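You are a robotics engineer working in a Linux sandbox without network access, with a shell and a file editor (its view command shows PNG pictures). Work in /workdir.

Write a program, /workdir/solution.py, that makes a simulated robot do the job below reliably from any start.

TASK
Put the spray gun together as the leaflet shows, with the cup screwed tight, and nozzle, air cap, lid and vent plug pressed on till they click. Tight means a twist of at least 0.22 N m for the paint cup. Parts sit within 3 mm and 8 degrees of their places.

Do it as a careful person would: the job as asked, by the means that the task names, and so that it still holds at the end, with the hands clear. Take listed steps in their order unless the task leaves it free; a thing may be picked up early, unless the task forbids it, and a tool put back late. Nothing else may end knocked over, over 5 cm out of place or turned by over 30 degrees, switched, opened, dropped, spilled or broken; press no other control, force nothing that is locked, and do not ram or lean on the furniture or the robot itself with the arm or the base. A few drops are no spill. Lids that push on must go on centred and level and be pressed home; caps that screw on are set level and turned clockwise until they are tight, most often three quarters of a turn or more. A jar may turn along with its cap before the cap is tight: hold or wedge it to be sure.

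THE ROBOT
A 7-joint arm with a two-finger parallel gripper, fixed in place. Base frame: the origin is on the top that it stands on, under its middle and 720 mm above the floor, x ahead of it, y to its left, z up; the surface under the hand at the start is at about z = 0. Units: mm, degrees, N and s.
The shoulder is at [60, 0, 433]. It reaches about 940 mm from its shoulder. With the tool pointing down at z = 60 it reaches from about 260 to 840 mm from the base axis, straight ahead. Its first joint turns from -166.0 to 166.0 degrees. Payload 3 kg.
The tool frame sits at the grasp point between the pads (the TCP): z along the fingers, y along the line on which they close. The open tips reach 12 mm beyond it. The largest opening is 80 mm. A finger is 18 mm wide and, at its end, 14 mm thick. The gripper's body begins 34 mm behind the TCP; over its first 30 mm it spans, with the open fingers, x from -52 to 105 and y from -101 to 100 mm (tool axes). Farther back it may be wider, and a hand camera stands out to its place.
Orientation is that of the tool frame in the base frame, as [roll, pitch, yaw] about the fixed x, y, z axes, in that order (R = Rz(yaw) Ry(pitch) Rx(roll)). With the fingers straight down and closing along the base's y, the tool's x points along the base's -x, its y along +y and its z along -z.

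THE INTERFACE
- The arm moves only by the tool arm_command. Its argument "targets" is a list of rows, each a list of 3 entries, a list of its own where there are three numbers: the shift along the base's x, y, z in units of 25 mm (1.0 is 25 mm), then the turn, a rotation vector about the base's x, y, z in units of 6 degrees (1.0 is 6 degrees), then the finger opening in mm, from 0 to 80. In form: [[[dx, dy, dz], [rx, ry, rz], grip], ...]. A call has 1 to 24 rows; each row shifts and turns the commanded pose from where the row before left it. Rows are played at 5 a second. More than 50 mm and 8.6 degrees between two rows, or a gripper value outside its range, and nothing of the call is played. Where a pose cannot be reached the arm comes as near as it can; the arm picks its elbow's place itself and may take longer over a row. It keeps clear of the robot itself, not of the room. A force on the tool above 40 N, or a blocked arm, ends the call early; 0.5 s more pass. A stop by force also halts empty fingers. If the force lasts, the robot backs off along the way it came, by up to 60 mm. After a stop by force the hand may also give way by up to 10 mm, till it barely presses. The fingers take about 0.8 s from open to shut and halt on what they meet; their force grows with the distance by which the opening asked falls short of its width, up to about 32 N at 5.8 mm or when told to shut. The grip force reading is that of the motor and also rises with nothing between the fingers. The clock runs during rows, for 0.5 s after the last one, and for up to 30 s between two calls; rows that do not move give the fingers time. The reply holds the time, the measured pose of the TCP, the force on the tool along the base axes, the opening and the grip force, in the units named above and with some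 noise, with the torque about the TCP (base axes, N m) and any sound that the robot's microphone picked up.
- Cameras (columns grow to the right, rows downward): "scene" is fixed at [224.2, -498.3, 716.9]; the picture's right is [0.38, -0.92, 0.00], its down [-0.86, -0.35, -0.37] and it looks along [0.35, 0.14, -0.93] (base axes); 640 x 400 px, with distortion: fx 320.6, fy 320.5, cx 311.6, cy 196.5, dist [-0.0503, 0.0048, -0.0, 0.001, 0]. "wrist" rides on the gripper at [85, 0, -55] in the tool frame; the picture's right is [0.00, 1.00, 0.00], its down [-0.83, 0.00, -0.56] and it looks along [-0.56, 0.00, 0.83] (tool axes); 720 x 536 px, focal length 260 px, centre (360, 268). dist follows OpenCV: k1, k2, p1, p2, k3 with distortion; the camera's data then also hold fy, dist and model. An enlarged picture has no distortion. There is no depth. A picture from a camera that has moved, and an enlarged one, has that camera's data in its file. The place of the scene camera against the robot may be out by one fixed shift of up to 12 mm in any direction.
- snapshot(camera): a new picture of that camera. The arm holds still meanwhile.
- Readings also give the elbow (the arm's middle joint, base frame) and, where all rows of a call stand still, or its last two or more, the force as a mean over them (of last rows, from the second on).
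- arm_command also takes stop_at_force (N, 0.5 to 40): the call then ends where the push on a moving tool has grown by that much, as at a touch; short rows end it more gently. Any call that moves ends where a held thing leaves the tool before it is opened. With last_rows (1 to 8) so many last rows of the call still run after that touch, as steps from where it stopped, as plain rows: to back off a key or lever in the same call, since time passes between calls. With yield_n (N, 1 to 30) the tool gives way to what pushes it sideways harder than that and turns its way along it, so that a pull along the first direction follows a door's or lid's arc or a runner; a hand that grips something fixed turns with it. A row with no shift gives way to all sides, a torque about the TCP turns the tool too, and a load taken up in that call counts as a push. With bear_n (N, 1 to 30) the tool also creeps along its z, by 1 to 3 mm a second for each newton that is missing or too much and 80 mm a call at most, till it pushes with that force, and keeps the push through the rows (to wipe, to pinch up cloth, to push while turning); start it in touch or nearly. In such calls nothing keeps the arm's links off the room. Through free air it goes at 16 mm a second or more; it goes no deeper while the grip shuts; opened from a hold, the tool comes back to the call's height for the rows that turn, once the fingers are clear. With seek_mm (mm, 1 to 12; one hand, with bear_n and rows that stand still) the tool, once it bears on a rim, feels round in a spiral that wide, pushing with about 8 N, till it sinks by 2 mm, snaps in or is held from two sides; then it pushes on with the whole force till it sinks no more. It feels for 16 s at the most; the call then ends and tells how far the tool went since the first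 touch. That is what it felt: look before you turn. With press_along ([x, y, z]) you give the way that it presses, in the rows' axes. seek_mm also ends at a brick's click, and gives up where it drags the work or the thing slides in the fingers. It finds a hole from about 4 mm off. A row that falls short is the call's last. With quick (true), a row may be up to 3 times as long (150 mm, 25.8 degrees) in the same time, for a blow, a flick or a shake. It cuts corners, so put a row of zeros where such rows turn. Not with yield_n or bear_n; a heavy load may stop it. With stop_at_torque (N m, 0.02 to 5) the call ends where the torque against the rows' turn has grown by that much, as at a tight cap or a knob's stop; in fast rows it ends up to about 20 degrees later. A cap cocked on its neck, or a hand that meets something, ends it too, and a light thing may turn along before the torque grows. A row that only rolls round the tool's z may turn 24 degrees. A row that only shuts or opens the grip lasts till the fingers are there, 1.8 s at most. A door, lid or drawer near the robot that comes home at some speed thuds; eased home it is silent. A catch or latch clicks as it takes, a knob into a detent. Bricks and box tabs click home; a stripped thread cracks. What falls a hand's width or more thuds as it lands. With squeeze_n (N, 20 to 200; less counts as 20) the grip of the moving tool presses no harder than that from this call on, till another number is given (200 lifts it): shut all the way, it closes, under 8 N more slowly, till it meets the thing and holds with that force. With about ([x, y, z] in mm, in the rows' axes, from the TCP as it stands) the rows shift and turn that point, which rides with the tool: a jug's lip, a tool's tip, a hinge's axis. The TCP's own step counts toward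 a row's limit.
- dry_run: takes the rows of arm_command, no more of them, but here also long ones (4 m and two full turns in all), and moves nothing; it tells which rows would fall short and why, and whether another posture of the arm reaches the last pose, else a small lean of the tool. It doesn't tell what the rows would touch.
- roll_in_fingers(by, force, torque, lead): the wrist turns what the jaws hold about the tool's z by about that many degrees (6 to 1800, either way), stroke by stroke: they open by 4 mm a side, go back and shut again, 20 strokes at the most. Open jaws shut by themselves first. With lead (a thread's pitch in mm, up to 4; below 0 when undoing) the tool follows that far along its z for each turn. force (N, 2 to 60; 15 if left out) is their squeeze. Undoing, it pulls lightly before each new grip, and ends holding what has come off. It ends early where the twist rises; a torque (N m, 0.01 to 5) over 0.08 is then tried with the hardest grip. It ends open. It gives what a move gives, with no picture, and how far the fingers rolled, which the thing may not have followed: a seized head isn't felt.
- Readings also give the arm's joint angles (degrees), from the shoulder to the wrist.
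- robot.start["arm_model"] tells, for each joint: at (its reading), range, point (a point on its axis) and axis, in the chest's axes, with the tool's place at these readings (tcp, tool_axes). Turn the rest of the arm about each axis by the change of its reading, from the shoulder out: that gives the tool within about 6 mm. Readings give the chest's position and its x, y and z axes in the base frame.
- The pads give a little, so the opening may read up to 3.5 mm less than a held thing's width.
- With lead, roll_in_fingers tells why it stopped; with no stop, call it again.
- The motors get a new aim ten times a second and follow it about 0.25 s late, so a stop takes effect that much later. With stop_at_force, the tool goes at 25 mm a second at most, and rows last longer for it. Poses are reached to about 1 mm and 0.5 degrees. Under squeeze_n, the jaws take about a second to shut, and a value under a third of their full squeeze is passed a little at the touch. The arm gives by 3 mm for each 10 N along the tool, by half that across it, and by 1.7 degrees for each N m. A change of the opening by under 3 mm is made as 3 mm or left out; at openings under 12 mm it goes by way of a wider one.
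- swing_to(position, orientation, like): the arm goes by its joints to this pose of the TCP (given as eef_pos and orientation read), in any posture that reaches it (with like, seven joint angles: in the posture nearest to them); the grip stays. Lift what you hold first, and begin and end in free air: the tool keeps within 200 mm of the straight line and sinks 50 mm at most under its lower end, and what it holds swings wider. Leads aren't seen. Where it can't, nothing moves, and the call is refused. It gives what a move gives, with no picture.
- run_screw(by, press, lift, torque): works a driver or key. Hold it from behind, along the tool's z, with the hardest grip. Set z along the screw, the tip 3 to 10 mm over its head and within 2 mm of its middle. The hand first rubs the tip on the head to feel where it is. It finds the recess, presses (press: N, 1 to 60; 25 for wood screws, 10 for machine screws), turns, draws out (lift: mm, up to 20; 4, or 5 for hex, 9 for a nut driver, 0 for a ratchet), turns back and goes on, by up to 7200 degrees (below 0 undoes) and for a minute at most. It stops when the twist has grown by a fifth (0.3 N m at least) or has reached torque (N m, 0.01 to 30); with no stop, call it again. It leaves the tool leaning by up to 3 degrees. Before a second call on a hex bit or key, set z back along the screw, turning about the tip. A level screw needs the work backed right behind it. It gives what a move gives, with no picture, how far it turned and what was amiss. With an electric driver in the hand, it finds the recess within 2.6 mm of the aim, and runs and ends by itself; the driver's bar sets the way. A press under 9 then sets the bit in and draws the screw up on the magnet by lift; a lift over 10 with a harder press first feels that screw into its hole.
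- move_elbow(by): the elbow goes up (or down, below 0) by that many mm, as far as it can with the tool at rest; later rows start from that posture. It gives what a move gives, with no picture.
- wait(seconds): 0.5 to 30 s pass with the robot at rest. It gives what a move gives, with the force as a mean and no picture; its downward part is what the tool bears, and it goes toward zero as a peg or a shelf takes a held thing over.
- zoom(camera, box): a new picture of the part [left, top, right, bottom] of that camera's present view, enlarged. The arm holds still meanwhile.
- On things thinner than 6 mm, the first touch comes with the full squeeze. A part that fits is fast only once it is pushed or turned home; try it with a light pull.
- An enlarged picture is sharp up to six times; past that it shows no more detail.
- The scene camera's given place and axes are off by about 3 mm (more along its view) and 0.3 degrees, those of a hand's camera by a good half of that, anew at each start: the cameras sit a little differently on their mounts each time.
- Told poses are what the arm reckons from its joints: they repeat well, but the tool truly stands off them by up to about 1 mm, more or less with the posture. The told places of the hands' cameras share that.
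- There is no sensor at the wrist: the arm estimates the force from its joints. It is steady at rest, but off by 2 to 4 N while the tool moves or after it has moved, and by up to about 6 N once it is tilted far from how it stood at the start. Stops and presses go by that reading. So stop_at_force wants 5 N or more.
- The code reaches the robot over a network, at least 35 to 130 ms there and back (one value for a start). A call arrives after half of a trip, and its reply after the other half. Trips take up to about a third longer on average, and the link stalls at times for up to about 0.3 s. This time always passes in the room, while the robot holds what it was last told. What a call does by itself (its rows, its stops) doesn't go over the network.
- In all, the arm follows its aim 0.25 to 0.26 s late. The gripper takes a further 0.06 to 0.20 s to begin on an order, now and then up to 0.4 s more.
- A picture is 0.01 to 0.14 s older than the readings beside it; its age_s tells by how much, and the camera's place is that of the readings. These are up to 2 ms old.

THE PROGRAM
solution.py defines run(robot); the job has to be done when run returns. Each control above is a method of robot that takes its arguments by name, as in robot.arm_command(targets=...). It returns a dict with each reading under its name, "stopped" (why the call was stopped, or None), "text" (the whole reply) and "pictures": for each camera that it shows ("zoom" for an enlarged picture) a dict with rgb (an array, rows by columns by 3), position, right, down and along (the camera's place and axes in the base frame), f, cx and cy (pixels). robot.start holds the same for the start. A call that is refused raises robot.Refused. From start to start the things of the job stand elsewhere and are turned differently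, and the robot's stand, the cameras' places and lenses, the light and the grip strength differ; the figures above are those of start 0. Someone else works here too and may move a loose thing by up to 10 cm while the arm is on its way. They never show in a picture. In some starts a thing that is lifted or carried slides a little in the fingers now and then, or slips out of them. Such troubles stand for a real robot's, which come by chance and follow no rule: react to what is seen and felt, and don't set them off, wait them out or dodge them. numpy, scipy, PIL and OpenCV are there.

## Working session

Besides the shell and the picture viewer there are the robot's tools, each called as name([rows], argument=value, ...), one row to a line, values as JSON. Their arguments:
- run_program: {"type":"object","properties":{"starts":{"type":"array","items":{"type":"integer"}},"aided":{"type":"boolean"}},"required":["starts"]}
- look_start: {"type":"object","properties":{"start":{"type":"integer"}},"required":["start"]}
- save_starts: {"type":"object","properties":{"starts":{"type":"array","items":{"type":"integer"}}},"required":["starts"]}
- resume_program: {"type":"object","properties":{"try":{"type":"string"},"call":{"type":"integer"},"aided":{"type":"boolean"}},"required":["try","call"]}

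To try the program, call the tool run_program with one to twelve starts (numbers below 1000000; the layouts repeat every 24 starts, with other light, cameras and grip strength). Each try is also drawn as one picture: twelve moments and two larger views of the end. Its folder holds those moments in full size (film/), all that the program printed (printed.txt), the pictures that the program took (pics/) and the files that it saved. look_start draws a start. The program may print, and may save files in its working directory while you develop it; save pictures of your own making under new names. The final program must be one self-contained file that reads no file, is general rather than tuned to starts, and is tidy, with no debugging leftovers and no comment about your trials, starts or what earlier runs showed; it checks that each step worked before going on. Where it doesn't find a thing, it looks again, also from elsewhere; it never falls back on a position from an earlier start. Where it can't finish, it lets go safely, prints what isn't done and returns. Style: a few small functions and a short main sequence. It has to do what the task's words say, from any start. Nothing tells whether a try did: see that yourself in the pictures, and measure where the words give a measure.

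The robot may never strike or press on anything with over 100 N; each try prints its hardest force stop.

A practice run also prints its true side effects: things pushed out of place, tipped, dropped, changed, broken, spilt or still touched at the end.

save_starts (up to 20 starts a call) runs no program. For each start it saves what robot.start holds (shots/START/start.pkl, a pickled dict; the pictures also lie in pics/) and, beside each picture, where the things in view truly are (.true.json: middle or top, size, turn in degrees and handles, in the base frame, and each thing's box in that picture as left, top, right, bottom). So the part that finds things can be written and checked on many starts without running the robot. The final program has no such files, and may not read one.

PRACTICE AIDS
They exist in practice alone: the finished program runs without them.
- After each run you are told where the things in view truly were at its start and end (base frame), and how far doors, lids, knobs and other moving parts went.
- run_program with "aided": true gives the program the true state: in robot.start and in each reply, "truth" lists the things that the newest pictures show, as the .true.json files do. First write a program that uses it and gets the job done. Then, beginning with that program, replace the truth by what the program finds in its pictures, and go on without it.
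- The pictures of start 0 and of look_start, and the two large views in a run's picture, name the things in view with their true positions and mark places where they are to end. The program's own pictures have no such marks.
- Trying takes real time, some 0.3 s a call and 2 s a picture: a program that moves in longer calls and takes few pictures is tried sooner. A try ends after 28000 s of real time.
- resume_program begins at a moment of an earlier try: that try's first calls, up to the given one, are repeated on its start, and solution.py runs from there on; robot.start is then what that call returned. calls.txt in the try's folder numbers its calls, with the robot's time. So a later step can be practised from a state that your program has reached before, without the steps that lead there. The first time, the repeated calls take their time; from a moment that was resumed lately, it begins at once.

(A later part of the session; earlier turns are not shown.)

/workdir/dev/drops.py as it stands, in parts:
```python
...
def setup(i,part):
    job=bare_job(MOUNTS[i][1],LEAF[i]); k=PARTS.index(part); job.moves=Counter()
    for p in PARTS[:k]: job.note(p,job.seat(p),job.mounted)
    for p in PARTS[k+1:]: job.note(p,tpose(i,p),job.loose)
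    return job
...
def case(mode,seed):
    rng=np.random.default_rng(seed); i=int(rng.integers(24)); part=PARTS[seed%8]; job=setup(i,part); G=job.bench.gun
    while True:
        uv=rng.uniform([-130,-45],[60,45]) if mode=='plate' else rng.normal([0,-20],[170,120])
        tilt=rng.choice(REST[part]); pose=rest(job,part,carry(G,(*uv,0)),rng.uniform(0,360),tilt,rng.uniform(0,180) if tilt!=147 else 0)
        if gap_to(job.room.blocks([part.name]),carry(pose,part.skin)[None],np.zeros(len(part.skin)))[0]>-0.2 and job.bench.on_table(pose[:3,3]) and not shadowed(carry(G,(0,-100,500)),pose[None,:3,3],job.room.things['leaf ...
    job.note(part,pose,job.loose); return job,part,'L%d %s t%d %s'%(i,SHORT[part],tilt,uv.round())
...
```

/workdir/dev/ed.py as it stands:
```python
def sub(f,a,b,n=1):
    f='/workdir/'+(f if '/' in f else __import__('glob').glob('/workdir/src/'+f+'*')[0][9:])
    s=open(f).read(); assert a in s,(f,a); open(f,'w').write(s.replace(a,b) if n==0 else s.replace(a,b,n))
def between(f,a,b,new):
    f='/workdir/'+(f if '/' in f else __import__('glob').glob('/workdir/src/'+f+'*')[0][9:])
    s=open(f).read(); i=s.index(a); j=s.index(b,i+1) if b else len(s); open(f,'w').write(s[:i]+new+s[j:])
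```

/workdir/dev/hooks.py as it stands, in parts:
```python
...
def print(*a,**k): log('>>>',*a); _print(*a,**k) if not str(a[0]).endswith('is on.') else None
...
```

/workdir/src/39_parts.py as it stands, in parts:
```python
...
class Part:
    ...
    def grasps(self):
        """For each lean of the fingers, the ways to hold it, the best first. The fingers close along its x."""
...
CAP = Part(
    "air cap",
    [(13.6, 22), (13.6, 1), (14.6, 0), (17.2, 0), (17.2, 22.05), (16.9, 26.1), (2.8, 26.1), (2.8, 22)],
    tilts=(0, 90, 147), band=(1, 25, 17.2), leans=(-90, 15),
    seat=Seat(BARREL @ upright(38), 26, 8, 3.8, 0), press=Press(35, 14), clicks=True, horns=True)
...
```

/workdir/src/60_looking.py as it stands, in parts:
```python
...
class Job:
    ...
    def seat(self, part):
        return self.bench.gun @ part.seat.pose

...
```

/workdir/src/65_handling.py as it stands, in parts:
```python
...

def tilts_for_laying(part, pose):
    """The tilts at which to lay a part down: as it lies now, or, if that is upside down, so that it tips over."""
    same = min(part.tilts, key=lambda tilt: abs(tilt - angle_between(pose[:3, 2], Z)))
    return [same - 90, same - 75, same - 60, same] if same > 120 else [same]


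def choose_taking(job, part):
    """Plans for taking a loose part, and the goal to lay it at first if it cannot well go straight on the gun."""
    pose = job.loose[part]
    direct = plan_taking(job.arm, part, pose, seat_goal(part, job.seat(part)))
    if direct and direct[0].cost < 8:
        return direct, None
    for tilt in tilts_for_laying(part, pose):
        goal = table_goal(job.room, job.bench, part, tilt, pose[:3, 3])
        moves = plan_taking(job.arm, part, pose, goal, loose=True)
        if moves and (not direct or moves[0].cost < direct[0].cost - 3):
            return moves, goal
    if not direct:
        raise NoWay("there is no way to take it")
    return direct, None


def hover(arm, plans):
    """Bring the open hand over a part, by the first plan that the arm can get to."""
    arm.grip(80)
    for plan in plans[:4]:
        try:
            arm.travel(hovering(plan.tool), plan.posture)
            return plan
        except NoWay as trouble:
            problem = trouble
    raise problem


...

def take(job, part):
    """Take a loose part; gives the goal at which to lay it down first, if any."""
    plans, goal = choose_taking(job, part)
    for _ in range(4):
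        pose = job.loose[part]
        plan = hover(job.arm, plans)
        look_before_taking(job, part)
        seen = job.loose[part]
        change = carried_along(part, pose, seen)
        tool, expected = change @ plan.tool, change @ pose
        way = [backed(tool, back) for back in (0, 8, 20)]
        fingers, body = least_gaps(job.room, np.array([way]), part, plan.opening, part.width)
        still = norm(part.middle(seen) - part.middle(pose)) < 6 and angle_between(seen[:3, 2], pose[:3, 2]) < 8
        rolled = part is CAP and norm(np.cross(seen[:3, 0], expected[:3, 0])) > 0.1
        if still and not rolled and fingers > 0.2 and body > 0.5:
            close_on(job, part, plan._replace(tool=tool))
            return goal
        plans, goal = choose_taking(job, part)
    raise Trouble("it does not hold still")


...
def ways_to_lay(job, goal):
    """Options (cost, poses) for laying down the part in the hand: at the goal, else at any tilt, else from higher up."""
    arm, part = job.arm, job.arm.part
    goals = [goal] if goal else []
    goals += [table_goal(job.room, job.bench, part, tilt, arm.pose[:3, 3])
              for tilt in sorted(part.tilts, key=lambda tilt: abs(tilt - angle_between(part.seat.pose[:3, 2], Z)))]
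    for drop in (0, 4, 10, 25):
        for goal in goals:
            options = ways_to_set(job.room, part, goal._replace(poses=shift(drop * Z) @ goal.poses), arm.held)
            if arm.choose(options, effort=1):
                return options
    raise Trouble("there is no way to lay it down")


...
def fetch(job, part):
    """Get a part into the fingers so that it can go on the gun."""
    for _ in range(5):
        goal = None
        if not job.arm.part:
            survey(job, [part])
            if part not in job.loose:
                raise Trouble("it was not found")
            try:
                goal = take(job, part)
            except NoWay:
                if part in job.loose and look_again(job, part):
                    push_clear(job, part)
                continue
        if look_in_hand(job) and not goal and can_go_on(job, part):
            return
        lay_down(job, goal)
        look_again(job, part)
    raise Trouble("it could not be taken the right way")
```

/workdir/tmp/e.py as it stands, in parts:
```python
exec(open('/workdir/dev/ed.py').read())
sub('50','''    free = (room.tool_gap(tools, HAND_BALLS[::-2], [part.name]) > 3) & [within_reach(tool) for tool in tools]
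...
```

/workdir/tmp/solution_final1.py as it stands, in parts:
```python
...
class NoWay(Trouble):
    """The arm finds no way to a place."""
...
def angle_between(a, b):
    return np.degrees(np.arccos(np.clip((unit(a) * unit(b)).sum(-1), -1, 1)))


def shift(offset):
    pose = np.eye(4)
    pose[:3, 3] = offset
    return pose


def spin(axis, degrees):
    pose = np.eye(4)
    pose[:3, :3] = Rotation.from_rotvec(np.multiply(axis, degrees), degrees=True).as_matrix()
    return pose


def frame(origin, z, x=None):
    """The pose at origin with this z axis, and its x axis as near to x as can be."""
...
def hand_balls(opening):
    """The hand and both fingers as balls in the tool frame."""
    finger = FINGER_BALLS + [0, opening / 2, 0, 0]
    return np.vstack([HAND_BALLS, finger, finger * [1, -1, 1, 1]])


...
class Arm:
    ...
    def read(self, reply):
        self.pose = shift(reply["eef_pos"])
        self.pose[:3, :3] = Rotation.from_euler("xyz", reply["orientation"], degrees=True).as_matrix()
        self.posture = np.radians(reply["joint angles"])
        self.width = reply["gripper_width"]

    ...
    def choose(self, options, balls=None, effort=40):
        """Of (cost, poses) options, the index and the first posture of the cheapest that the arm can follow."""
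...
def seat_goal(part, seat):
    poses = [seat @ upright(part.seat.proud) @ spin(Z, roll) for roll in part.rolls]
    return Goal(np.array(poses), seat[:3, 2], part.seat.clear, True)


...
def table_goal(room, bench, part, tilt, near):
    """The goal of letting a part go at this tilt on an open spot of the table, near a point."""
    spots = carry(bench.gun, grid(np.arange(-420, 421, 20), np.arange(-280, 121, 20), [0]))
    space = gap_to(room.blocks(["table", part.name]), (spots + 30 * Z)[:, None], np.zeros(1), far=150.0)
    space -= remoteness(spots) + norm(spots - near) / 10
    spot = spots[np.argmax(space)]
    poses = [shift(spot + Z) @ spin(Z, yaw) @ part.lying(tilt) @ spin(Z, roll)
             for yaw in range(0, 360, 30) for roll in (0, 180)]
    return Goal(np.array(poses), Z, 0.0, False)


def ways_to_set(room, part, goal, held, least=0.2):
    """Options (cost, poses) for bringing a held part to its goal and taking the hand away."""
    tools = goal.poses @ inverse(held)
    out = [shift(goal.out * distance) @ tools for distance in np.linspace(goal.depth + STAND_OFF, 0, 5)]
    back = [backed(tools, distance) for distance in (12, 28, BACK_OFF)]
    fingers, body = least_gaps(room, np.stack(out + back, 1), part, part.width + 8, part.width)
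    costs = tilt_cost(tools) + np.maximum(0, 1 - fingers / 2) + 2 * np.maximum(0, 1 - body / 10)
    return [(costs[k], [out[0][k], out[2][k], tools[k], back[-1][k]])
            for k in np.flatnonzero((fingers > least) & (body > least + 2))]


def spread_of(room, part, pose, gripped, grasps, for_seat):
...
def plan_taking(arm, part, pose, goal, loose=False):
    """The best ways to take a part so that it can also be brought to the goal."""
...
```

```bash
cd /workdir && cat dev/drops.py dev/hooks.py dev/lib.py tmp/stressA.py dev/lg.sh dev/fin.py dev/slips.py dev/ed.py dev/build.sh
```

```text
# offline recovery test: drops.py MODE SEED0 COUNT  (MODE plate|wide)
exec(open('/workdir/dev/lib.py').read())
def setup(i,part):
    job=bare_job(MOUNTS[i][1],LEAF[i]); k=PARTS.index(part); job.moves=Counter()
    for p in PARTS[:k]: job.note(p,job.seat(p),job.mounted)
    for p in PARTS[k+1:]: job.note(p,tpose(i,p),job.loose)
    return job
REST={NOZZLE:(0,57,90,90,137),CAP:(0,90,90,90,147),STRAINER:(97,97,97,180),SEAL:(0,),CUP:(72,90,90,90,180),SIEVE:(0,0,0,65,150,180),LID:(0,0,127,180),PLUG:(58,90,90,180)}
def rest(job,part,xy,yaw,tilt,roll):
    pose=shift((xy[0],xy[1],0))@spin(Z,yaw)@part.lying(tilt)@spin(Z,roll)
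    return shift(Z*job.bench.height_under(part.middle(pose)))@pose
def case(mode,seed):
    rng=np.random.default_rng(seed); i=int(rng.integers(24)); part=PARTS[seed%8]; job=setup(i,part); G=job.bench.gun
    while True:
        uv=rng.uniform([-130,-45],[60,45]) if mode=='plate' else rng.normal([0,-20],[170,120])
        tilt=rng.choice(REST[part]); pose=rest(job,part,carry(G,(*uv,0)),rng.uniform(0,360),tilt,rng.uniform(0,180) if tilt!=147 else 0)
        if gap_to(job.room.blocks([part.name]),carry(pose,part.skin)[None],np.zeros(len(part.skin)))[0]>-0.2 and job.bench.on_table(pose[:3,3]) and not shadowed(carry(G,(0,-100,500)),pose[None,:3,3],job.room.things['leaflet']+STAND[1:])[0]: break
    job.note(part,pose,job.loose); return job,part,'L%d %s t%d %s'%(i,SHORT[part],tilt,uv.round())
def play(job,part):
    G=job.bench.gun; out=[]; job.arm.part=None
    for step in range(6):
        pose=job.loose[part]
        try: pl,g=choose_taking(job,part)
        except NoWay:
            P=plan_pushing(job.arm,part,pose)
            if not P: return out+['STUCK']
            mv=(P[0][2][3]-P[0][2][1])[:3,3]; new=shift(mv)@pose; new=shift(Z*(job.bench.height_under(part.middle(new))-carry(new,part.skin)[:,2].min()))@new
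            job.note(part,new,job.loose); out.append('push%s'%(mv@G[:3,:3]).round()[:2]); continue
        if not g: return out+['ok %.0f'%pl[0].cost]
        held=pl[0].held
        if part is CAP: held=held@spin(Z,np.degrees(np.arctan2(*(inverse(pl[0].tool@held)@pose)[[1,0],0])))
        job.forget(part); job.moves[part]+=1; job.arm.part,job.arm.held,job.arm.pose=part,held,pl[0].tool
        try: opts=ways_to_lay(job,g)
        except Trouble: return out+['NOLAY']
        new=opts[job.arm.choose(opts)[0][1]][1][2]@held; job.arm.part=None
        t=angle_between(new[:3,2],Z); ts=min(set(REST[part]),key=lambda x:abs(x-t)); z=new[:3,2]; yaw=np.degrees(np.arctan2(z[1],z[0]))
        lvl=spin(Z,yaw)@part.lying(t); roll=np.degrees(np.arctan2(new[:3,0]@lvl[:3,1],new[:3,0]@lvl[:3,0]))
        job.note(part,rest(job,part,part.middle(new),yaw,ts,roll),job.loose); out.append('move%.0f>t%.0f'%(pl[0].cost,t))
    return out+['LOOP']
if __name__=='__main__':
    for seed in (range(int(sys.argv[2]),int(sys.argv[2])+int(sys.argv[3])) if ',' not in sys.argv[2] else eval(sys.argv[2])):
        job,part,name=case(sys.argv[1],seed); t=time.time(); r=play(job,part)
        print(seed,name,' '.join(r),'%.0fs'%(time.time()-t),flush=True)


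# ================= dev hooks (not in the final program)
import pickle,time,functools,sys
np.set_printoptions(precision=2,suppress=True,linewidth=200)
FULL={'nozzle':'fluid nozzle','air cap':'air cap','strainer':'paint strainer','seal':'cup seal','cup':'paint cup','sieve':'cup sieve','lid':'cup lid','vent plug':'vent plug'}
_S=dict(n=0,job=None,calls=0,fits=[],depth=0,truth={},clock=0,log=None)
_print=print
def log(*a):
    if _S['log'] is None: _S['log']=open('log.txt','w')
    _print('%4d %5.0f'%(_S['calls'],_S['clock']),' '*_S['depth'],*a,file=_S['log'],flush=True)
def print(*a,**k): log('>>>',*a); _print(*a,**k) if not str(a[0]).endswith('is on.') else None
def dif(a,b): return np.concatenate(difference(a,b))
def keep(name,p,**kw):
    d={k:v for k,v in p.__dict__.items() if k!='smooth'}; d['rgb']=cv2.imencode('.png',d['rgb'])[1]; d.update(kw); pickle.dump(d,open(name+'.pkl','wb'))
def show(name,p,items):
    im=(255*(p.rgb/255.)**0.8).astype(np.uint8).copy()
    for k,(shape,pose) in enumerate(items):
        P,T=shape.edges(local(pose,p.eye)); P=carry(pose,P); ok=~p.hidden(P)
        for (x,y) in p.project(P[ok]):
            if abs(x)<5000 and abs(y)<5000: cv2.circle(im,(int(x*16),int(y*16)),20,[(255,0,255),(0,255,0),(0,255,255)][k%3],-1,cv2.LINE_AA,4)
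    _S['n']+=1; n='v%03d_%s'%(_S['n'],name.replace(' ','')); cv2.imwrite(n+'.jpg',im[:,:,::-1])
    j=_S['job']; keep(n,p,items=[pose for _,pose in items],gun=j.bench.gun if j.bench else None,mounted={q.name:v for q,v in j.mounted.items()},loose={q.name:v for q,v in j.loose.items()},leaflet=j.room.things.get('leaflet') and [tuple(b) for b in j.room.things['leaflet']]); return n
_SKIP=('stops so far','mean force',"joints allow a turn about the tool's z of",'clock','eef_pos','orientation','ft_force','wrist_torque','gripper_width','grasp_force','joint angles','elbow','chest position','chest axes','truth')
def _call(self,control,_f=Arm.call,**kw):
    try: r=_f(self,control,**kw)
    except Trouble as e:
        log('REFUSED',np.degrees(self.posture),self.pose[:3,3],{k:np.array(v) for k,v in kw.items() if k!='targets'}); raise
    finally: _S['calls']+=1
    if control=='swing_to': log('   swing',np.array(kw['like']).round(),'got',(np.degrees(self.posture)-kw['like']).round())
    _S['clock']=r.get('clock',_S['clock'])
    for t in r.get('truth',[]) or []: _S['truth'][t['name']]=t
    extra=[l[:160] for l in r.get('text','').splitlines() if l.split(':')[0] not in _SKIP and not l.startswith('stopped')] if control not in('zoom','snapshot') else []
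    extra=[l for l in extra if l!='every row is in reach']
    opts={k:v for k,v in kw.items() if k not in('targets','press_along','position','like','orientation','box','camera')}
    if control!='arm_command' and control not in('zoom','snapshot','swing_to','dry_run') or extra or r.get('stopped') or 'bear_n' in kw:
        j=_S['job']; G=j.bench.gun if j and j.bench else BASE
        log('  .',control,opts,'at',local(G,self.pose[:3,3]),'F',np.array(r.get('ft_force',[0,0,0]))@G[:3,:3],'w',self.width,r.get('stopped') or '',extra)
    return r
Arm.call=_call
def _pic(self,points=None,_f=Arm.picture):
    _S['pic']=p=_f(self,points); return p
Arm.picture=_pic
def _init(self,robot,_f=Job.__init__): _f(self,robot); _S['job']=self
Job.__init__=_init
def _fit(shape,guess,*a,_f=fit,**k):
    r=_f(shape,guess,*a,**k); _S['fits'].append((shape,guess,*r)); return r
fit=_fit
def coloured(*a,_f=coloured):
    _S['col']=r=_f(*a); return r
def wrap(name,after=None):
    f=globals()[name]
    def g(*a,**k):
        t=time.process_time(); n=len(_S['fits']); j=_S['job']; held=j.arm.held; loose=dict(j.loose)
        if after is None: log(name,*[x.name for x in a if isinstance(x,Part)])
        _S['depth']+=1
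        try: r=f(*a,**k)
        finally: _S['depth']-=1
        if after: log(name,*after(r,a,_S['fits'][n:],dict(held=held,loose=loose)),'%.1fs'%(time.process_time()-t))
        return r
    globals()[name]=g
def _tr(part,pose):
    t=_S['truth'].get(FULL[part.name]); return ('err',part.middle(pose)-t['centre']) if t else ()
def _best(F): return max(F,key=lambda f:f[3])
def _gl(p): return local(_S['job'].bench.gun,p)
def _plans(r,a,F,o):
    pl=r[0][0]; return a[1].name,'MOVE' if r[1] else 'direct','c%.1f lean %.0f tilt %.0f open %.0f'%(pl.cost,np.degrees(np.arctan2(-pl.held[0,2],-pl.held[2,2])),angle_between(pl.tool[:3,2],-Z),pl.opening-a[1].width),'held',pl.held[:3,3],'at',_gl(a[1].middle(a[0].loose[a[1]])).round()
for n in 'push_clear take close_on lay_down put_on screw_tight get_clear survey'.split(): wrap(n)
wrap('calibrate_camera',lambda r,a,F,o:(['%.2f'%f[3] for f in F],dif(a[0].told_mount,a[0].mount)))
wrap('find_gun',lambda r,a,F,o:(r[:3,3],sorted(['%.2f'%f[3] for f in F])[::-1][:5],show('gun',_S['pic'],[(GUN,r)])))
wrap('measure_gun',lambda r,a,F,o:(dif(*F[-1][1:3]),'%.2f'%F[-1][3]))
wrap('find_leaflet',lambda r,a,F,o:('%.2f'%r.score,_gl(r.pose[:3,3]),a[0].table_colour,show('leaflet',a[0],[])))
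wrap('part_sightings',lambda r,a,F,o:(a[1].name,[('%.2f/%.2f'%(s.score,s.share),_gl(a[1].middle(s.pose)).round().tolist(),round(float(angle_between(s.pose[:3,2],Z)))) for s in r]))
wrap('identify',lambda r,a,F,o:(show('survey',a[1],[(p.shape,a[0].loose[p]) for p in a[2] if p in a[0].loose]),[p.name for p in a[2] if p not in a[0].loose]))
wrap('best_sighting',lambda r,a,F,o:(show('close'+a[1].name,a[2],[(a[1].shape,r.pose)]),))
wrap('choose_taking',_plans)
wrap('look_before_taking',lambda r,a,F,o:(dif(o['loose'][a[1]],a[0].loose[a[1]]),'%.2f %.2f'%(F[0][3],_best(F)[3]),*_tr(a[1],a[0].loose[a[1]]),show('pre'+a[1].name,_S['pic'],[(a[1].shape,a[0].loose[a[1]])])))
wrap('look_in_hand',lambda r,a,F,o:(r,dif(o['held'],a[0].arm.held),'%.2f'%F[0][3],'%.2f'%_best(F)[3] if len(F)>1 else '','w',a[0].arm.width,*_tr(a[0].arm.part,a[0].arm.pose@a[0].arm.held),show('hand'+a[0].arm.part.name,_S['pic'],[(a[0].arm.part.shape,a[0].arm.pose@a[0].arm.held)])))
wrap('look_at_seat',lambda r,a,F,o:(_gl(F[-1][2][:3,3]),'%.2f'%F[-1][3],show('seat'+a[1].name,r[1],[(F[-1][0],F[-1][2])]) if a[0].arm.part else ''))
wrap('look_on_gun',lambda r,a,F,o:(r if r is None else r[:3,3],'%.2f'%_best(F[1:])[3],'col %.2f'%_S['col'],'HELD' if a[0].arm.part else '','tilt %.1f'%(angle_between(r[:3,2],Z) if r is not None else -1),_gl(_S['truth'][FULL[a[1].name]]['centre'])-carry(a[1].seat.pose,Z*a[1].length/2) if _S['truth'] else '',show('on'+a[1].name,_S['pic'],[(_best(F[1:])[0],_best(F[1:])[2] if r is None else F[0][2]@a[1].seat.pose@r),(F[0][0],F[0][2])])))
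def _trace(self,poses,_f=Arm.trace,**k):
    if len(poses)>3 and self.part and not k and sys._getframe(1).f_code.co_name=='carry_to_best':
        e=self.room.postures_along([self.pose]+poses,self.balls(),self.posture[None])[1]; r=_f(self,poses,**k)
        log('carry',len(poses),'top %.0f'%max(p[2,3] for p in poses),np.degrees(self.posture).round(),'off',np.degrees(self.posture-e[0]).round() if len(e) else None); return r
    return _f(self,poses,**k)
Arm.trace=_trace
def _gtb(self,o,_f=Arm.go_to_best):
    if self.part: log('SWING with part')
    return _f(self,o)
Arm.go_to_best=_gtb
wrap('with_horns',lambda r,a,F,o:(None if r is None else ('by %.0f'%norm(difference(a[1],r)[1]),'level %.1f'%np.degrees(np.arcsin(r[2,0]))),))
wrap('feel_in',lambda r,a,F,o:(r,))
wrap('press_home',lambda r,a,F,o:(r,a[0].arm.heard))
import glob,pickle,os,sys,time
for _f in sorted(glob.glob('/workdir/src/*.py'))+['/workdir/dev/truthtab.py']:
    exec(compile(open(_f).read(),_f,'exec'))
np.set_printoptions(precision=2,suppress=True,linewidth=200)
def loadpic(f):
    d=pickle.load(open(f,'rb')); p=Picture.__new__(Picture); p.__dict__.update(d)
    if p.rgb.ndim<3: p.rgb=cv2.imdecode(p.rgb,1)
    return p
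def pic(i,name): return loadpic(f'/workdir/data/{i}/{name}.pkl')
def gun_true(i): return shift(TRUTH[i]['O'])@spin(Z,TRUTH[i]['a'])
FULL={'nozzle':'fluid nozzle','cap':'air cap','strainer':'paint strainer','seal':'cup seal','cup':'paint cup','sieve':'cup sieve','lid':'cup lid','plug':'vent plug'}
def sheet(ims,cols,w,out='/workdir/tmp/a.png',labels=None):
    h=int(w*536/720); L=[]
    for k,im in enumerate(ims):
        if im.ndim==2: im=np.dstack([im]*3)
        c=cv2.resize(np.ascontiguousarray(im[:,:,::-1]),(w,h),interpolation=cv2.INTER_AREA)
        cv2.putText(c,str(labels[k] if labels else k),(3,13),0,0.45,(0,0,0),3); cv2.putText(c,str(labels[k] if labels else k),(3,13),0,0.45,(0,255,255),1); L.append(c)
    while len(L)%cols: L.append(L[0]*0)
    cv2.imwrite(out,np.vstack([np.hstack(L[i:i+cols]) for i in range(0,len(L),cols)]))
def overlay(p,items,covers=(),gamma=1.0,up=1):
    im=(255*(p.rgb/255.)**gamma).astype(np.uint8).copy()
    if up>1: im=cv2.resize(im,None,fx=up,fy=up,interpolation=cv2.INTER_CUBIC)
    for k,(shape,pose) in enumerate(items):
        P,T=shape.edges(local(pose,p.eye)); P=carry(pose,P); ok=~p.hidden(P,covers)
        for (x,y) in (p.project(P[ok])+0.5)*up-0.5:
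            if abs(x)<5000 and abs(y)<5000: cv2.circle(im,(int(x*16),int(y*16)),20,[(255,0,255),(0,255,0),(0,255,255)][k%3],-1,cv2.LINE_AA,4)
    return im
if os.path.exists('/workdir/data/mounts.pkl'): MOUNTS=pickle.load(open('/workdir/data/mounts.pkl','rb'))
def cpic(i,name):
    p=pic(i,name); p.pose=p.tool@MOUNTS[i][0]; return p
def wire(p,blocks,im=None,col=(255,0,255),gamma=0.8):
    if im is None: im=(255*(p.rgb/255.)**gamma).astype(np.uint8).copy()
    for b in blocks:
        if b.round:
            a=np.linspace(0,2*np.pi,25); L=[np.column_stack([np.cos(a),np.sin(a),0*a+s])*b.half for s in(-1,1)]
        else:
            C=grid([-1,1],[-1,1],[-1,1]); L=[np.array([c,d])*b.half for c in C for d in C if (c!=d).sum()==1 and c.sum()<d.sum()]
        for l in L:
            W=carry(b.pose,l)
            if local(p.pose,W)[:,2].min()>5: cv2.polylines(im,[(p.project(W)*16).astype(np.int32)],False,col,1,cv2.LINE_AA,4)
    return im
SHORT=dict(zip(PARTS,'nozzle cap strainer seal cup sieve lid plug'.split()))
def true_pose(part,c,yaw,tilt):
    z=Z if tilt<45 else heading(yaw+(-90 if part is NOZZLE else 180))
    P=frame(c,z,np.cross(Z,z) if tilt>=45 else X); return P@shift((0,0,-part.length/2))
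def tpose(i,part):
    c,yaw,tilt=TRUTH[i]['T'][FULL[SHORT[part]]]; P=true_pose(part,c,yaw-90*(part is PLUG and i in (2,9,16,21)),tilt)
    base={NOZZLE:18,CAP:18}.get(part,max(z for z in (0,5,18,26) if z<carry(P,part.skin)[:,2].min()+2)); return shift(Z*(base-carry(P,part.skin)[:,2].min()))@P
def leaflet_true(i):
    c,yaw,_=TRUTH[i]['T']['spray gun leaflet']; return shift((c[0],c[1],0))@spin(Z,yaw)
def scatter(sets,xr,yr,size=(760,760)):
    im=np.full((size[1],size[0],3),255,np.uint8); f=lambda x,y:(((x-xr[0])/(xr[1]-xr[0])*size[0]),((yr[1]-y)/(yr[1]-yr[0])*size[1]))
    for x in np.arange(np.ceil(xr[0]*2)/2,xr[1],0.5): a=int(f(x,0)[0]); im[:,a]=220; cv2.putText(im,'%.1f'%x,(a+2,size[1]-5),0,0.4,(0,0,0))
    for y in np.arange(np.ceil(yr[0]*2)/2,yr[1],0.5): a=min(int(f(0,y)[1]),size[1]-1); im[a]=220; cv2.putText(im,'%.1f'%y,(2,a-2),0,0.4,(0,0,0))
    for (x,y,c) in sets:
        a,b=f(x,y); ok=(a>0)&(a<size[0]-2)&(b>0)&(b<size[1]-2); im[b[ok].astype(int),a[ok].astype(int)]=c[::-1]; im[b[ok].astype(int)+1,a[ok].astype(int)]=c[::-1]
    return im
def table_colour(p,G):
    px=p.project(carry(G,grid(np.arange(-450,450,15),np.arange(-280,120,15),[0]))); px=px[p.holds(px)].astype(int); return np.median(p.rgb[px[:,1],px[:,0]],0)
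_tc={}
def cpic(i,name):
    p=pic(i,name); p.pose=p.tool@MOUNTS[i][0]
    if i not in _tc: _tc[i]=table_colour(pic(i,'survey0'),MOUNTS[i][1])
    p.table_colour=_tc[i]; return p
if os.path.exists('/workdir/data/leaflets.pkl'): LEAF=pickle.load(open('/workdir/data/leaflets.pkl','rb'))
def job_from(f,posture=(0,0,0,100,0,80,-45)):
    p=loadpic(sorted(glob.glob('/workdir/runs/'+f+'*.pkl'))[0]); N={q.name:q for q in PARTS}
    job=Job.__new__(Job); job.room=Room((224,-498,717)); job.loose={}; job.mounted={}
    arm=job.arm=Arm.__new__(Arm); arm.room=job.room; arm.posture=np.radians(posture); arm.width=80; arm.part=None; arm.pose=p.tool
    job.bench=Bench(job.room,p.gun); job.room.things['leaflet']=[Block(*b) for b in p.leaflet]
    for k,v in p.loose.items(): job.note(N[k],v,job.loose)
    for k,v in p.mounted.items(): job.note(N[k],v,job.mounted)
    return job,p
def desc(p,pl,pose):
    lean=np.degrees(np.arctan2(-pl.held[0,2],-pl.held[2,2])); g=pl.tool@pl.held
    return 'c%.1f l%.0f t%.0f o%.0f sk%.0f off%.0f'%(pl.cost,lean,angle_between(pl.tool[:3,2],-Z),pl.opening-p.width,angle_between(g[:3,2],pose[:3,2]),norm(carry(g,Z*sum(p.band[:2])/2)-carry(pose,Z*sum(p.band[:2])/2)))
def topview(room,centre,span=300,extra=(),size=600):
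    im=np.full((size,size,3),255,np.uint8); f=lambda P:np.column_stack([(P[:,0]-centre[0])/span*size+size/2,size/2-(P[:,1]-centre[1])/span*size])
    for n,bl in room.things.items():
        if n in('table','wall'): continue
        for b in bl:
            a=np.linspace(0,2*np.pi,24)
            P=np.vstack([np.column_stack([np.cos(a),np.sin(a),0*a+s])*b.half for s in(-1,1)]) if b.round else grid([-1,1],[-1,1],[-1,1])*b.half
            W=carry(b.pose,P); z=W[:,2].max(); cv2.polylines(im,[cv2.convexHull(f(W).astype(np.int32))],True,(0,0,int(min(255,z*2))),1)
    for P,c in extra:
        for x,y in f(P): cv2.circle(im,(int(x),int(y)),1,c,-1)
    return im
def runpic(run,n,colour=None):
    import json
    f=glob.glob('/workdir/runs/%s/pics/%03d_*.json'%(run,n))[0]; d=json.load(open(f)); d['rgb']=cv2.imread(f[:-4]+'png')[:,:,::-1]
    p=Picture(d); p.tool=p.pose@inverse(MOUNT); p.opening=80
    if colour is not None: p.table_colour=colour
    return p
def bare_job(gun,leaflet=None):
    job=Job.__new__(Job); job.room=Room((224,-498,717)); job.loose={}; job.mounted={}
    arm=job.arm=Arm.__new__(Arm); arm.room=job.room; arm.posture=np.radians((0,0,0,100,0,80,-45)); arm.width=80; arm.part=None
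    job.bench=Bench(job.room,gun)
    if leaflet is not None: job.room.things['leaflet']=leaflet_blocks(leaflet)
    return job

def run(robot):
    job = Job(robot); arm = job.arm
    learn_bench(job); survey(job, PARTS)
    rng = np.random.default_rng(int(abs(job.bench.gun[0, 3]) * 10))
    part = SIEVE
    for k in range(6):
        ok = False
        for attempt in range(6):
            try:
                fetch(job, part); ok = True; break
            except Trouble as t:
                print('fetch trouble', t)
                with suppress(Trouble): get_clear(job)
        print('FETCH', k, ok, attempt)
        if not ok or k == 5: break
        try:
            goal = table_goal(job.room, job.bench, part, 0, carry(job.bench.gun, (0, -120, 0)))
            want = rng.uniform(100, 170)
            tools = np.array([shift(goal.poses[0][:3, 3] + h * Z) @ spin(Z, yaw) @ spin(Y, t) @ spin(X, 180) @ spin(Z, roll) for h in (130, 180) for yaw in range(0, 360, 30) for roll in (0, 90, 180, 270) for t in (75, 90, 105, 120)])
            gaps = job.room.tool_gap(tools, arm.balls())
            arm.go_to_best([(abs(want - angle_between((t @ arm.held)[:3, 2], Z)) / 10 + t[2, 3] / 100, [t]) for t, g in zip(tools, gaps) if g > 12])
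            print('dropping at tilt', angle_between((arm.pose @ arm.held)[:3, 2], Z))
        except Trouble as t:
            print('drop trouble', t)
        arm.part = None; arm.grip(80); arm.rest(4)
    leave(job)
#!/bin/bash
# lg.sh RUNGLOB [grep pattern]
for d in /workdir/runs/$1*; do echo "== $(basename $d)"; grep -v "part_sightings\|   swing \|^ *[0-9]* *[0-9]* *\(survey\|take\|close_on\|put_on\)" $d/log.txt | grep -E "${2:-.}" | sed 's/stopped in row [0-9]*: //; s/; the commanded pose is now the measured one//; s/it sank and bears again, or is held from two sides/SANK/; s/the tool went since the first touch/went/; s/arm_command //; s/the force on the tool changed by as much.*tool got/FSTOP/; s/(the readings are from after the stop)//; s/  */ /g; s/\[ /[/g' | cut -c1-${3:-220}; done
import sys,glob,re
for pat in sys.argv[1:]:
  for d in sorted(glob.glob('/workdir/runs/'+pat+'*')):
    try: L=open(d+'/log.txt').read().splitlines()
    except: continue
    out=[]; last=None; pressed=False
    for l in L:
        if 'look_on_gun' in l: last=l
        if 'press_home' in l: pressed=True
        m=re.search(r'>>> The (.*) is on',l)
        if m:
            v=re.search(r'\[\s*(\S+)\s+(\S+)\s+(\S+)\s*\].*tilt (\S+)',last)
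            out.append('%s%s %.1f/%.1f'%(m.group(1)[-4:],'*' if pressed else '',float(v.group(3)),float(v.group(4)))); pressed=False
    print(d.split('/')[-1][:12].ljust(12),' | '.join(out))
import sys,glob,re
for pat in sys.argv[1:]:
  for d in sorted(glob.glob('/workdir/runs/'+pat+'*')):
    try: L=open(d+'/log.txt').read().splitlines()
    except: continue
    for i,l in enumerate(L):
        m=re.search(r'>>> Trouble with the (.*): it is not in the fingers',l)
        if not m: continue
        prev=[x for x in L[max(0,i-6):i] if 'look_' in x or 'close_on' in x or 'put_on' in x or 'carry' in x or 'lay_down' in x]
        ph=prev[-1].split()[2] if prev else '?'
        nx=next((x for x in L[i:] if 'choose_taking' in x or 'push_clear' in x),'')
        at=re.search(r'at \[(.*?)\]',nx)
        rf=next((x for x in L[i-2:i][::-1] if 'REFUSED' in x),'')
        print(d.split('/')[-1][:12].ljust(12),m.group(1)[:8].ljust(8),ph[:12].ljust(12),'z',re.findall(r'\[([^\]]*)\]',rf)[1].split()[2] if rf else '?','->',' '.join(at.group(1).split()) if at else nx[12:40].strip(),' '.join(nx.split()[3:7]) if at else '')
def sub(f,a,b,n=1):
    f='/workdir/'+(f if '/' in f else __import__('glob').glob('/workdir/src/'+f+'*')[0][9:])
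    s=open(f).read(); assert a in s,(f,a); open(f,'w').write(s.replace(a,b) if n==0 else s.replace(a,b,n))
def between(f,a,b,new):
    f='/workdir/'+(f if '/' in f else __import__('glob').glob('/workdir/src/'+f+'*')[0][9:])
    s=open(f).read(); i=s.index(a); j=s.index(b,i+1) if b else len(s); open(f,'w').write(s[:i]+new+s[j:])
#!/bin/bash
cd /workdir; cat src/*.py "$@" > solution.py
```

```bash
cd /workdir && cp -r src tmp/src_041 && python3 dev/slips.py 02 03 04 | head -70
```

```text
027_start6   vent plu put_on       z 210.9 -> 110. -135. 10. vent plug direct c4.2
028_start12  seal     close_on     z 44.4 -> -221. -22. 20. seal direct c4.8 lean
028_start15  sieve    put_on       z 178.4 -> 81. -145. 16. sieve direct c1.0 lean
029_start17  air cap  put_on       z 89.7 -> 204. 2. 35. air cap direct c0.8
029_start18  sieve    close_on     z 47.6 -> 380. 103. 16. sieve direct c1.8 lean
030_start15  cup      close_on     z 43.1 -> 32. 137. 28. cup direct c6.0 lean
030_start19  seal     carry        z 207.6 -> -129. 122. 25. cup direct c3.0 lean
031_start81  vent plu lay_down     z 83.8 -> -177. -357. 8. vent plug direct c4.5
032_start106 cup      close_on     z 81.8 -> -143. -111. 24. cup direct c3.7 lean
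032_start84  lid      put_on       z 228.7 -> 53. -109. 18. lid direct c6.8 lean
032_start84  lid      put_on       z 158.3 -> -14. -230. 18. lid direct c1.9 lean
032_start84  lid      close_on     z 43.2 -> -11. -230. 18. lid direct c1.7 lean
032_start85  strainer put_on       z 147.4 -> -266. -149. 8. strainer direct c4.8 lean
032_start85  cup      put_on       z 151.8 -> -187. -296. 24. cup direct c2.8 lean
032_start85  lid      close_on     z 71. -> 234. -189. 18. lid direct c3.0 lean
032_start86  air cap  close_on     z 95.2 -> 341. -27. 19. air cap direct c1.1
032_start91  lid      close_on     z 27.4 -> 38. -88. 18. lid direct c2.4 lean
035_start100 cup      close_on     z 32.4 -> -289. -189. 25. cup direct c3.1 lean
035_start111 cup      close_on     z 78.1 -> -29. -242. 25. cup direct c1.7 lean
035_start94  vent plu put_on       z 283.7 -> -93. -206. 8. vent plug direct c3.8
035_start95  vent plu lay_down     z 66.3 -> -151. -112. 8. vent plug direct c5.5
035_start97  air cap  close_on     z 96.3 -> 288. -19. 35. air cap direct c2.6
035_start97  air cap  put_on       z 129.5 -> 140. -46. 17. air cap direct c1.7
035_start97  sieve    put_on       z 269. -> -107. -142. 16. sieve MOVE c11.5 lean
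035_start97  sieve    lay_down     z 76.4 -> -158. -263. 16. sieve MOVE c9.5 lean
035_start97  sieve    put_on       z 157. -> -128. -174. 16. sieve direct c0.9 lean
038_start111 air cap  carry        z 127.3 -> -9. 75. 17. air cap MOVE c9.0
040_start125 air cap  put_on       z 86.3 -> 183. 179. 17. air cap MOVE c5.6
040_start125 air cap  lay_down     z 62.7 ->  
040_start126 sieve    close_on     z 35. -> 123. 38. 16. sieve direct c1.9 lean
040_start128 cup      put_on       z 205.8 -> -137. 114. 25. cup direct c2.7 lean
040_start128 cup      put_on       z 152.5 -> -128. 92. 41. cup direct c2.4 lean
```

```bash
cd /workdir && export OMP_NUM_THREADS=1 OPENBLAS_NUM_THREADS=1
python3 - <<'E'
exec(open('/workdir/dev/ed.py').read())
between('65','def tilts_for_laying','def hover','''def choose_taking(job, part, bearable):
    """Plans for taking a loose part, and the goal to lay it at first if going straight on costs more than is bearable.

    A part is laid down as it lies now or, if that is upside down, so that it tips over.
    """
    pose = job.loose[part]
    direct = plan_taking(job.arm, part, pose, seat_goal(part, job.seat(part)))
    if direct and direct[0].cost < bearable:
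        return direct, None
    same = min(part.tilts, key=lambda tilt: abs(tilt - angle_between(pose[:3, 2], Z)))
    for tilt in [same] if same < 120 else [same - 90, same - 75, same - 60] + [same] * (not direct):
        goal = table_goal(job.room, job.bench, part, tilt, pose[:3, 3])
        moves = plan_taking(job.arm, part, pose, goal, loose=True)
        if moves and (not direct or moves[0].cost < direct[0].cost - 3):
            return moves, goal
    if not direct:
        raise NoWay("there is no way to take it")
    return direct, None


''')
sub('65','def take(job, part):','def take(job, part, bearable):')
sub('65','choose_taking(job, part)\n','choose_taking(job, part, bearable)\n',0)
sub('65','''    for _ in range(5):
        goal = None''','''    for attempt in range(5):
        goal = None''')
sub('65','goal = take(job, part)','goal = take(job, part, bearable=8 + 4 * attempt)')
sub('65','''    """Options (cost, poses) for laying down the part in the hand: at the goal, else at any tilt, else from higher up."""
    arm, part = job.arm, job.arm.part
''','''    """Options (cost, poses) for laying down the part in the hand: at the goal, else at any tilt, else from higher."""
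    arm, part = job.arm, job.arm.part
    held = frame(arm.held[:3, 3], arm.held[:3, 2], Y)
''')
sub('65','goal.poses), arm.held)','goal.poses), held)')
sub('50','np.arange(-280, 121, 20)','np.arange(-240, 121, 20)')
sub('dev/drops.py','choose_taking(job,part)','choose_taking(job,part,8+4*step)')
E
(python3 dev/drops.py wide "9,81,6,55,93," 0; python3 dev/drops.py wide "$(python3 -c "print(','.join(str(1+8*k) for k in range(12,42)))")" 0) 2>&1 | cut -c1-160
```

```text
9 L10 cap t90 [-16. -66.] move8>t90 ok 2 9s
81 L1 cap t90 [ 132. -106.] move1>t90 move0>t90 move0>t90 move0>t90 move0>t90 move0>t90 LOOP 43s
6 L10 lid t180 [-23. 102.] STUCK 22s
55 L23 plug t180 [-506.  -57.] STUCK 14s
93 L22 sieve t180 [-138.  121.] push[-21. -21.] STUCK 16s
97 L3 cap t90 [-294.   17.] ok 2 2s
105 L6 cap t90 [212. 219.] move2>t90 ok 2 10s
113 L6 cap t0 [ 90. -27.] ok 3 5s
121 L6 cap t90 [-63. -91.] ok 4 1s
129 L13 cap t90 [124. 149.] move2>t90 ok 1 4s
137 L11 cap t90 [ -97. -141.] ok 2 3s
145 L12 cap t90 [  33. -273.] ok 1 2s
153 L16 cap t90 [  11. -149.] ok 1 1s
161 L23 cap t90 [212. 143.] ok 4 3s
169 L21 cap t90 [ 92. -66.] ok 2 1s
177 L16 cap t90 [-215. -158.] ok 1 4s
185 L6 cap t90 [-315.   -8.] move3>t90 ok 5 12s
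193 L15 cap t90 [ 3. 60.] ok 5 0s
201 L7 cap t90 [294.  14.] ok 1 2s
209 L16 cap t90 [ -60. -199.] ok 1 0s
217 L17 cap t90 [  -7. -121.] ok 1 3s
225 L20 cap t90 [-212. -214.] ok 3 6s
233 L2 cap t90 [13. 82.] ok 4 4s
241 L10 cap t90 [247. 117.] ok 1 1s
249 L16 cap t0 [188. -43.] ok 3 25s
257 L18 cap t90 [-164.   25.] ok 4 2s
265 L17 cap t90 [160. -72.] ok 3 5s
273 L3 cap t0 [ 100. -101.] ok 3 7s
281 L12 cap t90 [  69. -129.] ok 2 4s
289 L15 cap t0 [46. 53.] ok 3 2s
297 L4 cap t0 [  39. -104.] ok 4 12s
305 L7 cap t90 [-152.  106.] ok 3 1s
313 L7 cap t90 [205. -46.] ok 4 4s
321 L9 cap t90 [  72. -195.] ok 2 5s
329 L16 cap t90 [ -35. -134.] ok 3 6s
```

```bash
cd /workdir && export OMP_NUM_THREADS=1 OPENBLAS_NUM_THREADS=1 && cat > tmp/v1.py <<'E'
__name__='x'
exec(open('/workdir/dev/drops.py').read())
for L in (1,4,10,11,15,18,22):
    job=setup(L,CAP); G=job.bench.gun; out=[]
    for lean in (-90,-60,-45):
      row=''
      for roll in range(-90,91,15):
        held=CAP.grasps[lean][0].held@spin(Z,roll)
        o=ways_to_set(job.room,CAP,seat_goal(CAP,job.seat(CAP)),held); c=job.arm.choose(o,hand_balls(34),effort=3)
        row+=' %4.1f'%c[0][0] if c else '  --%d'%len(o)
      print(L,lean,row)
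job,part,name=case('wide',81); p=job.loose[part]; print(name,np.degrees(np.arcsin(p[2,0])))
E
python3 tmp/v1.py
```

```text
1 -90   --0  --0  1.7  1.5  1.3  1.2  0.5  0.5  0.4  0.5  --1  --0  --0
1 -60   --0  --0  --1  --1  --1  3.4  2.1  1.8  1.5  1.5  --1  --1  --0
1 -45   --1  --0  --1  --1  --1  4.0  2.6  2.3  1.9  2.0  --1  --1  --1
4 -90   2.0  1.6  1.2  0.9  0.6  0.5  0.3  0.4  0.4  0.6  --1  --1  2.0
4 -60   3.4  3.2  3.1  3.4  3.8  2.7  2.1  1.7  1.5  1.6  2.3  --1  3.4
4 -45   --1  5.1  4.3  --1  --1  5.0  2.7  2.4  2.2  2.0  2.2  --1  --1
10 -90   2.3  2.1  1.8  1.6  1.3  0.9  0.3  0.4  0.3  0.5  --0  --0  2.3
10 -60   5.0  4.5  5.2  --1  4.8  2.4  1.8  1.4  1.4  1.5  --0  --0  5.0
10 -45   --0  --1  5.3  --1  5.4  2.8  2.4  1.9  1.9  2.0  3.0  --0  --0
11 -90   2.6  2.6  1.3  1.0  0.7  0.6  0.3  0.5  0.4  0.6  1.9  --1  2.6
11 -60   3.6  3.4  2.0  1.6  1.3  1.1  1.0  1.0  1.1  1.3  1.5  --1  3.6
11 -45   --0  3.8  2.3  1.9  1.6  1.5  1.4  1.4  1.5  1.6  1.9  --1  --0
15 -90   --0  3.8  1.3  1.0  0.7  0.6  0.3  0.5  0.4  0.6  --1  --1  --0
15 -60   --1  3.9  2.1  1.6  1.3  1.1  1.0  1.0  1.1  1.3  1.6  --1  --1
15 -45   --1  4.9  2.6  1.9  1.6  1.5  1.4  1.4  1.5  1.9  --1  --1  --1
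18 -90   --0  --0  1.2  0.9  0.7  0.5  0.3  0.4  0.4  0.6  --1  --1  --0
18 -60   --1  --0  2.9  2.8  3.0  2.8  2.3  1.8  1.4  1.6  1.8  --1  --1
18 -45   2.8  --0  4.5  5.8  --1  --1  3.3  2.5  2.4  2.0  2.2  2.4  2.8
22 -90   --0  1.6  1.2  0.9  0.6  0.5  0.3  0.4  0.3  0.5  0.9  --0  --0
22 -60   --0  3.5  3.5  4.0  3.7  2.5  1.9  1.2  1.4  1.5  1.7  3.6  --0
22 -45   2.7  5.1  5.4  --1  --1  3.7  2.5  2.2  1.8  2.0  2.2  2.6  2.7
L1 cap t90 [ 132. -106.] 80.01816217602247
```

```bash
cd /workdir && export OMP_NUM_THREADS=1 OPENBLAS_NUM_THREADS=1 && python3 - <<'E'
exec(open('/workdir/dev/ed.py').read())
sub('65','''    held = frame(arm.held[:3, 3], arm.held[:3, 2], Y)
''','''    rolls = [spin(Z, roll) for roll in range(0, 180, 15 if part is CAP else 180)]
''')
sub('65','''            options = ways_to_set(job.room, part, goal._replace(poses=shift(drop * Z) @ goal.poses), held)
''','''            poses = np.concatenate([shift(drop * Z) @ goal.poses @ roll for roll in rolls])
            options = ways_to_set(job.room, part, goal._replace(poses=poses), arm.held)
''')
sub('50','''2 * np.maximum(0, 1 - body / 10)
    return [(costs[k], [out''','''2 * np.maximum(0, 1 - body / 10)
    if part is CAP:
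        horns_off_level = np.abs(90 - angle_between(goal.poses[:, :3, 0], Z))
        costs += horns_off_level / 10
    return [(costs[k], [out''')
E
(python3 dev/drops.py wide "9,81,105,129,185," 0) 2>&1 | cut -c1-160
cat tmp/u1.py | head -30
```

```text
9 L10 cap t90 [-16. -66.] move8>t90 ok 2 9s
81 L1 cap t90 [ 132. -106.] move1>t90 ok 5 16s
105 L6 cap t90 [212. 219.] move2>t90 ok 2 9s
129 L13 cap t90 [124. 149.] move2>t90 ok 1 4s
185 L6 cap t90 [-315.   -8.] move3>t90 ok 2 12s
exec(open('/workdir/dev/lib.py').read())
def setup(i,part):
    job=bare_job(MOUNTS[i][1],LEAF[i]); k=PARTS.index(part)
    for p in PARTS[:k]: job.note(p,job.seat(p),job.mounted)
    for p in PARTS[k+1:]: job.note(p,tpose(i,p),job.loose)
    return job
if __name__=='__main__':
  job=setup(6,CAP); job.note(SIEVE,shift((459,464,0))@SIEVE.lying(0),job.loose); G=job.bench.gun
  for tilt,yaw in ((147,0),(147,90),(147,180),(147,270),(90,0),(90,90),(90,180),(0,0)):
    pose=G@shift((12.7,2.8,5.5))@spin(Z,yaw)@CAP.lying(tilt); job.note(CAP,pose,job.loose); t=time.time()
    try: pl,g=choose_taking(job,CAP); r=('MOVE ' if g else 'direct ')+desc(CAP,pl[0],pose)
    except NoWay: r='noway'
    runs=open_runs(job.room,CAP,pose); P=plan_pushing(job.arm,CAP,pose)
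    print(tilt,yaw,CAP.middle(pose)[2].round(),r,'runs',len(runs),[(round(g,1),(m@G[:3,:3]).round()[:2].tolist()) for g,m in runs[:3]],'push',[(round(c,1),o,((p[3]-p[1])[:3,3]@G[:3,:3]).round()[:2].tolist()) for c,o,p in P[:1]],'%.0fs'%(time.time()-t))
```

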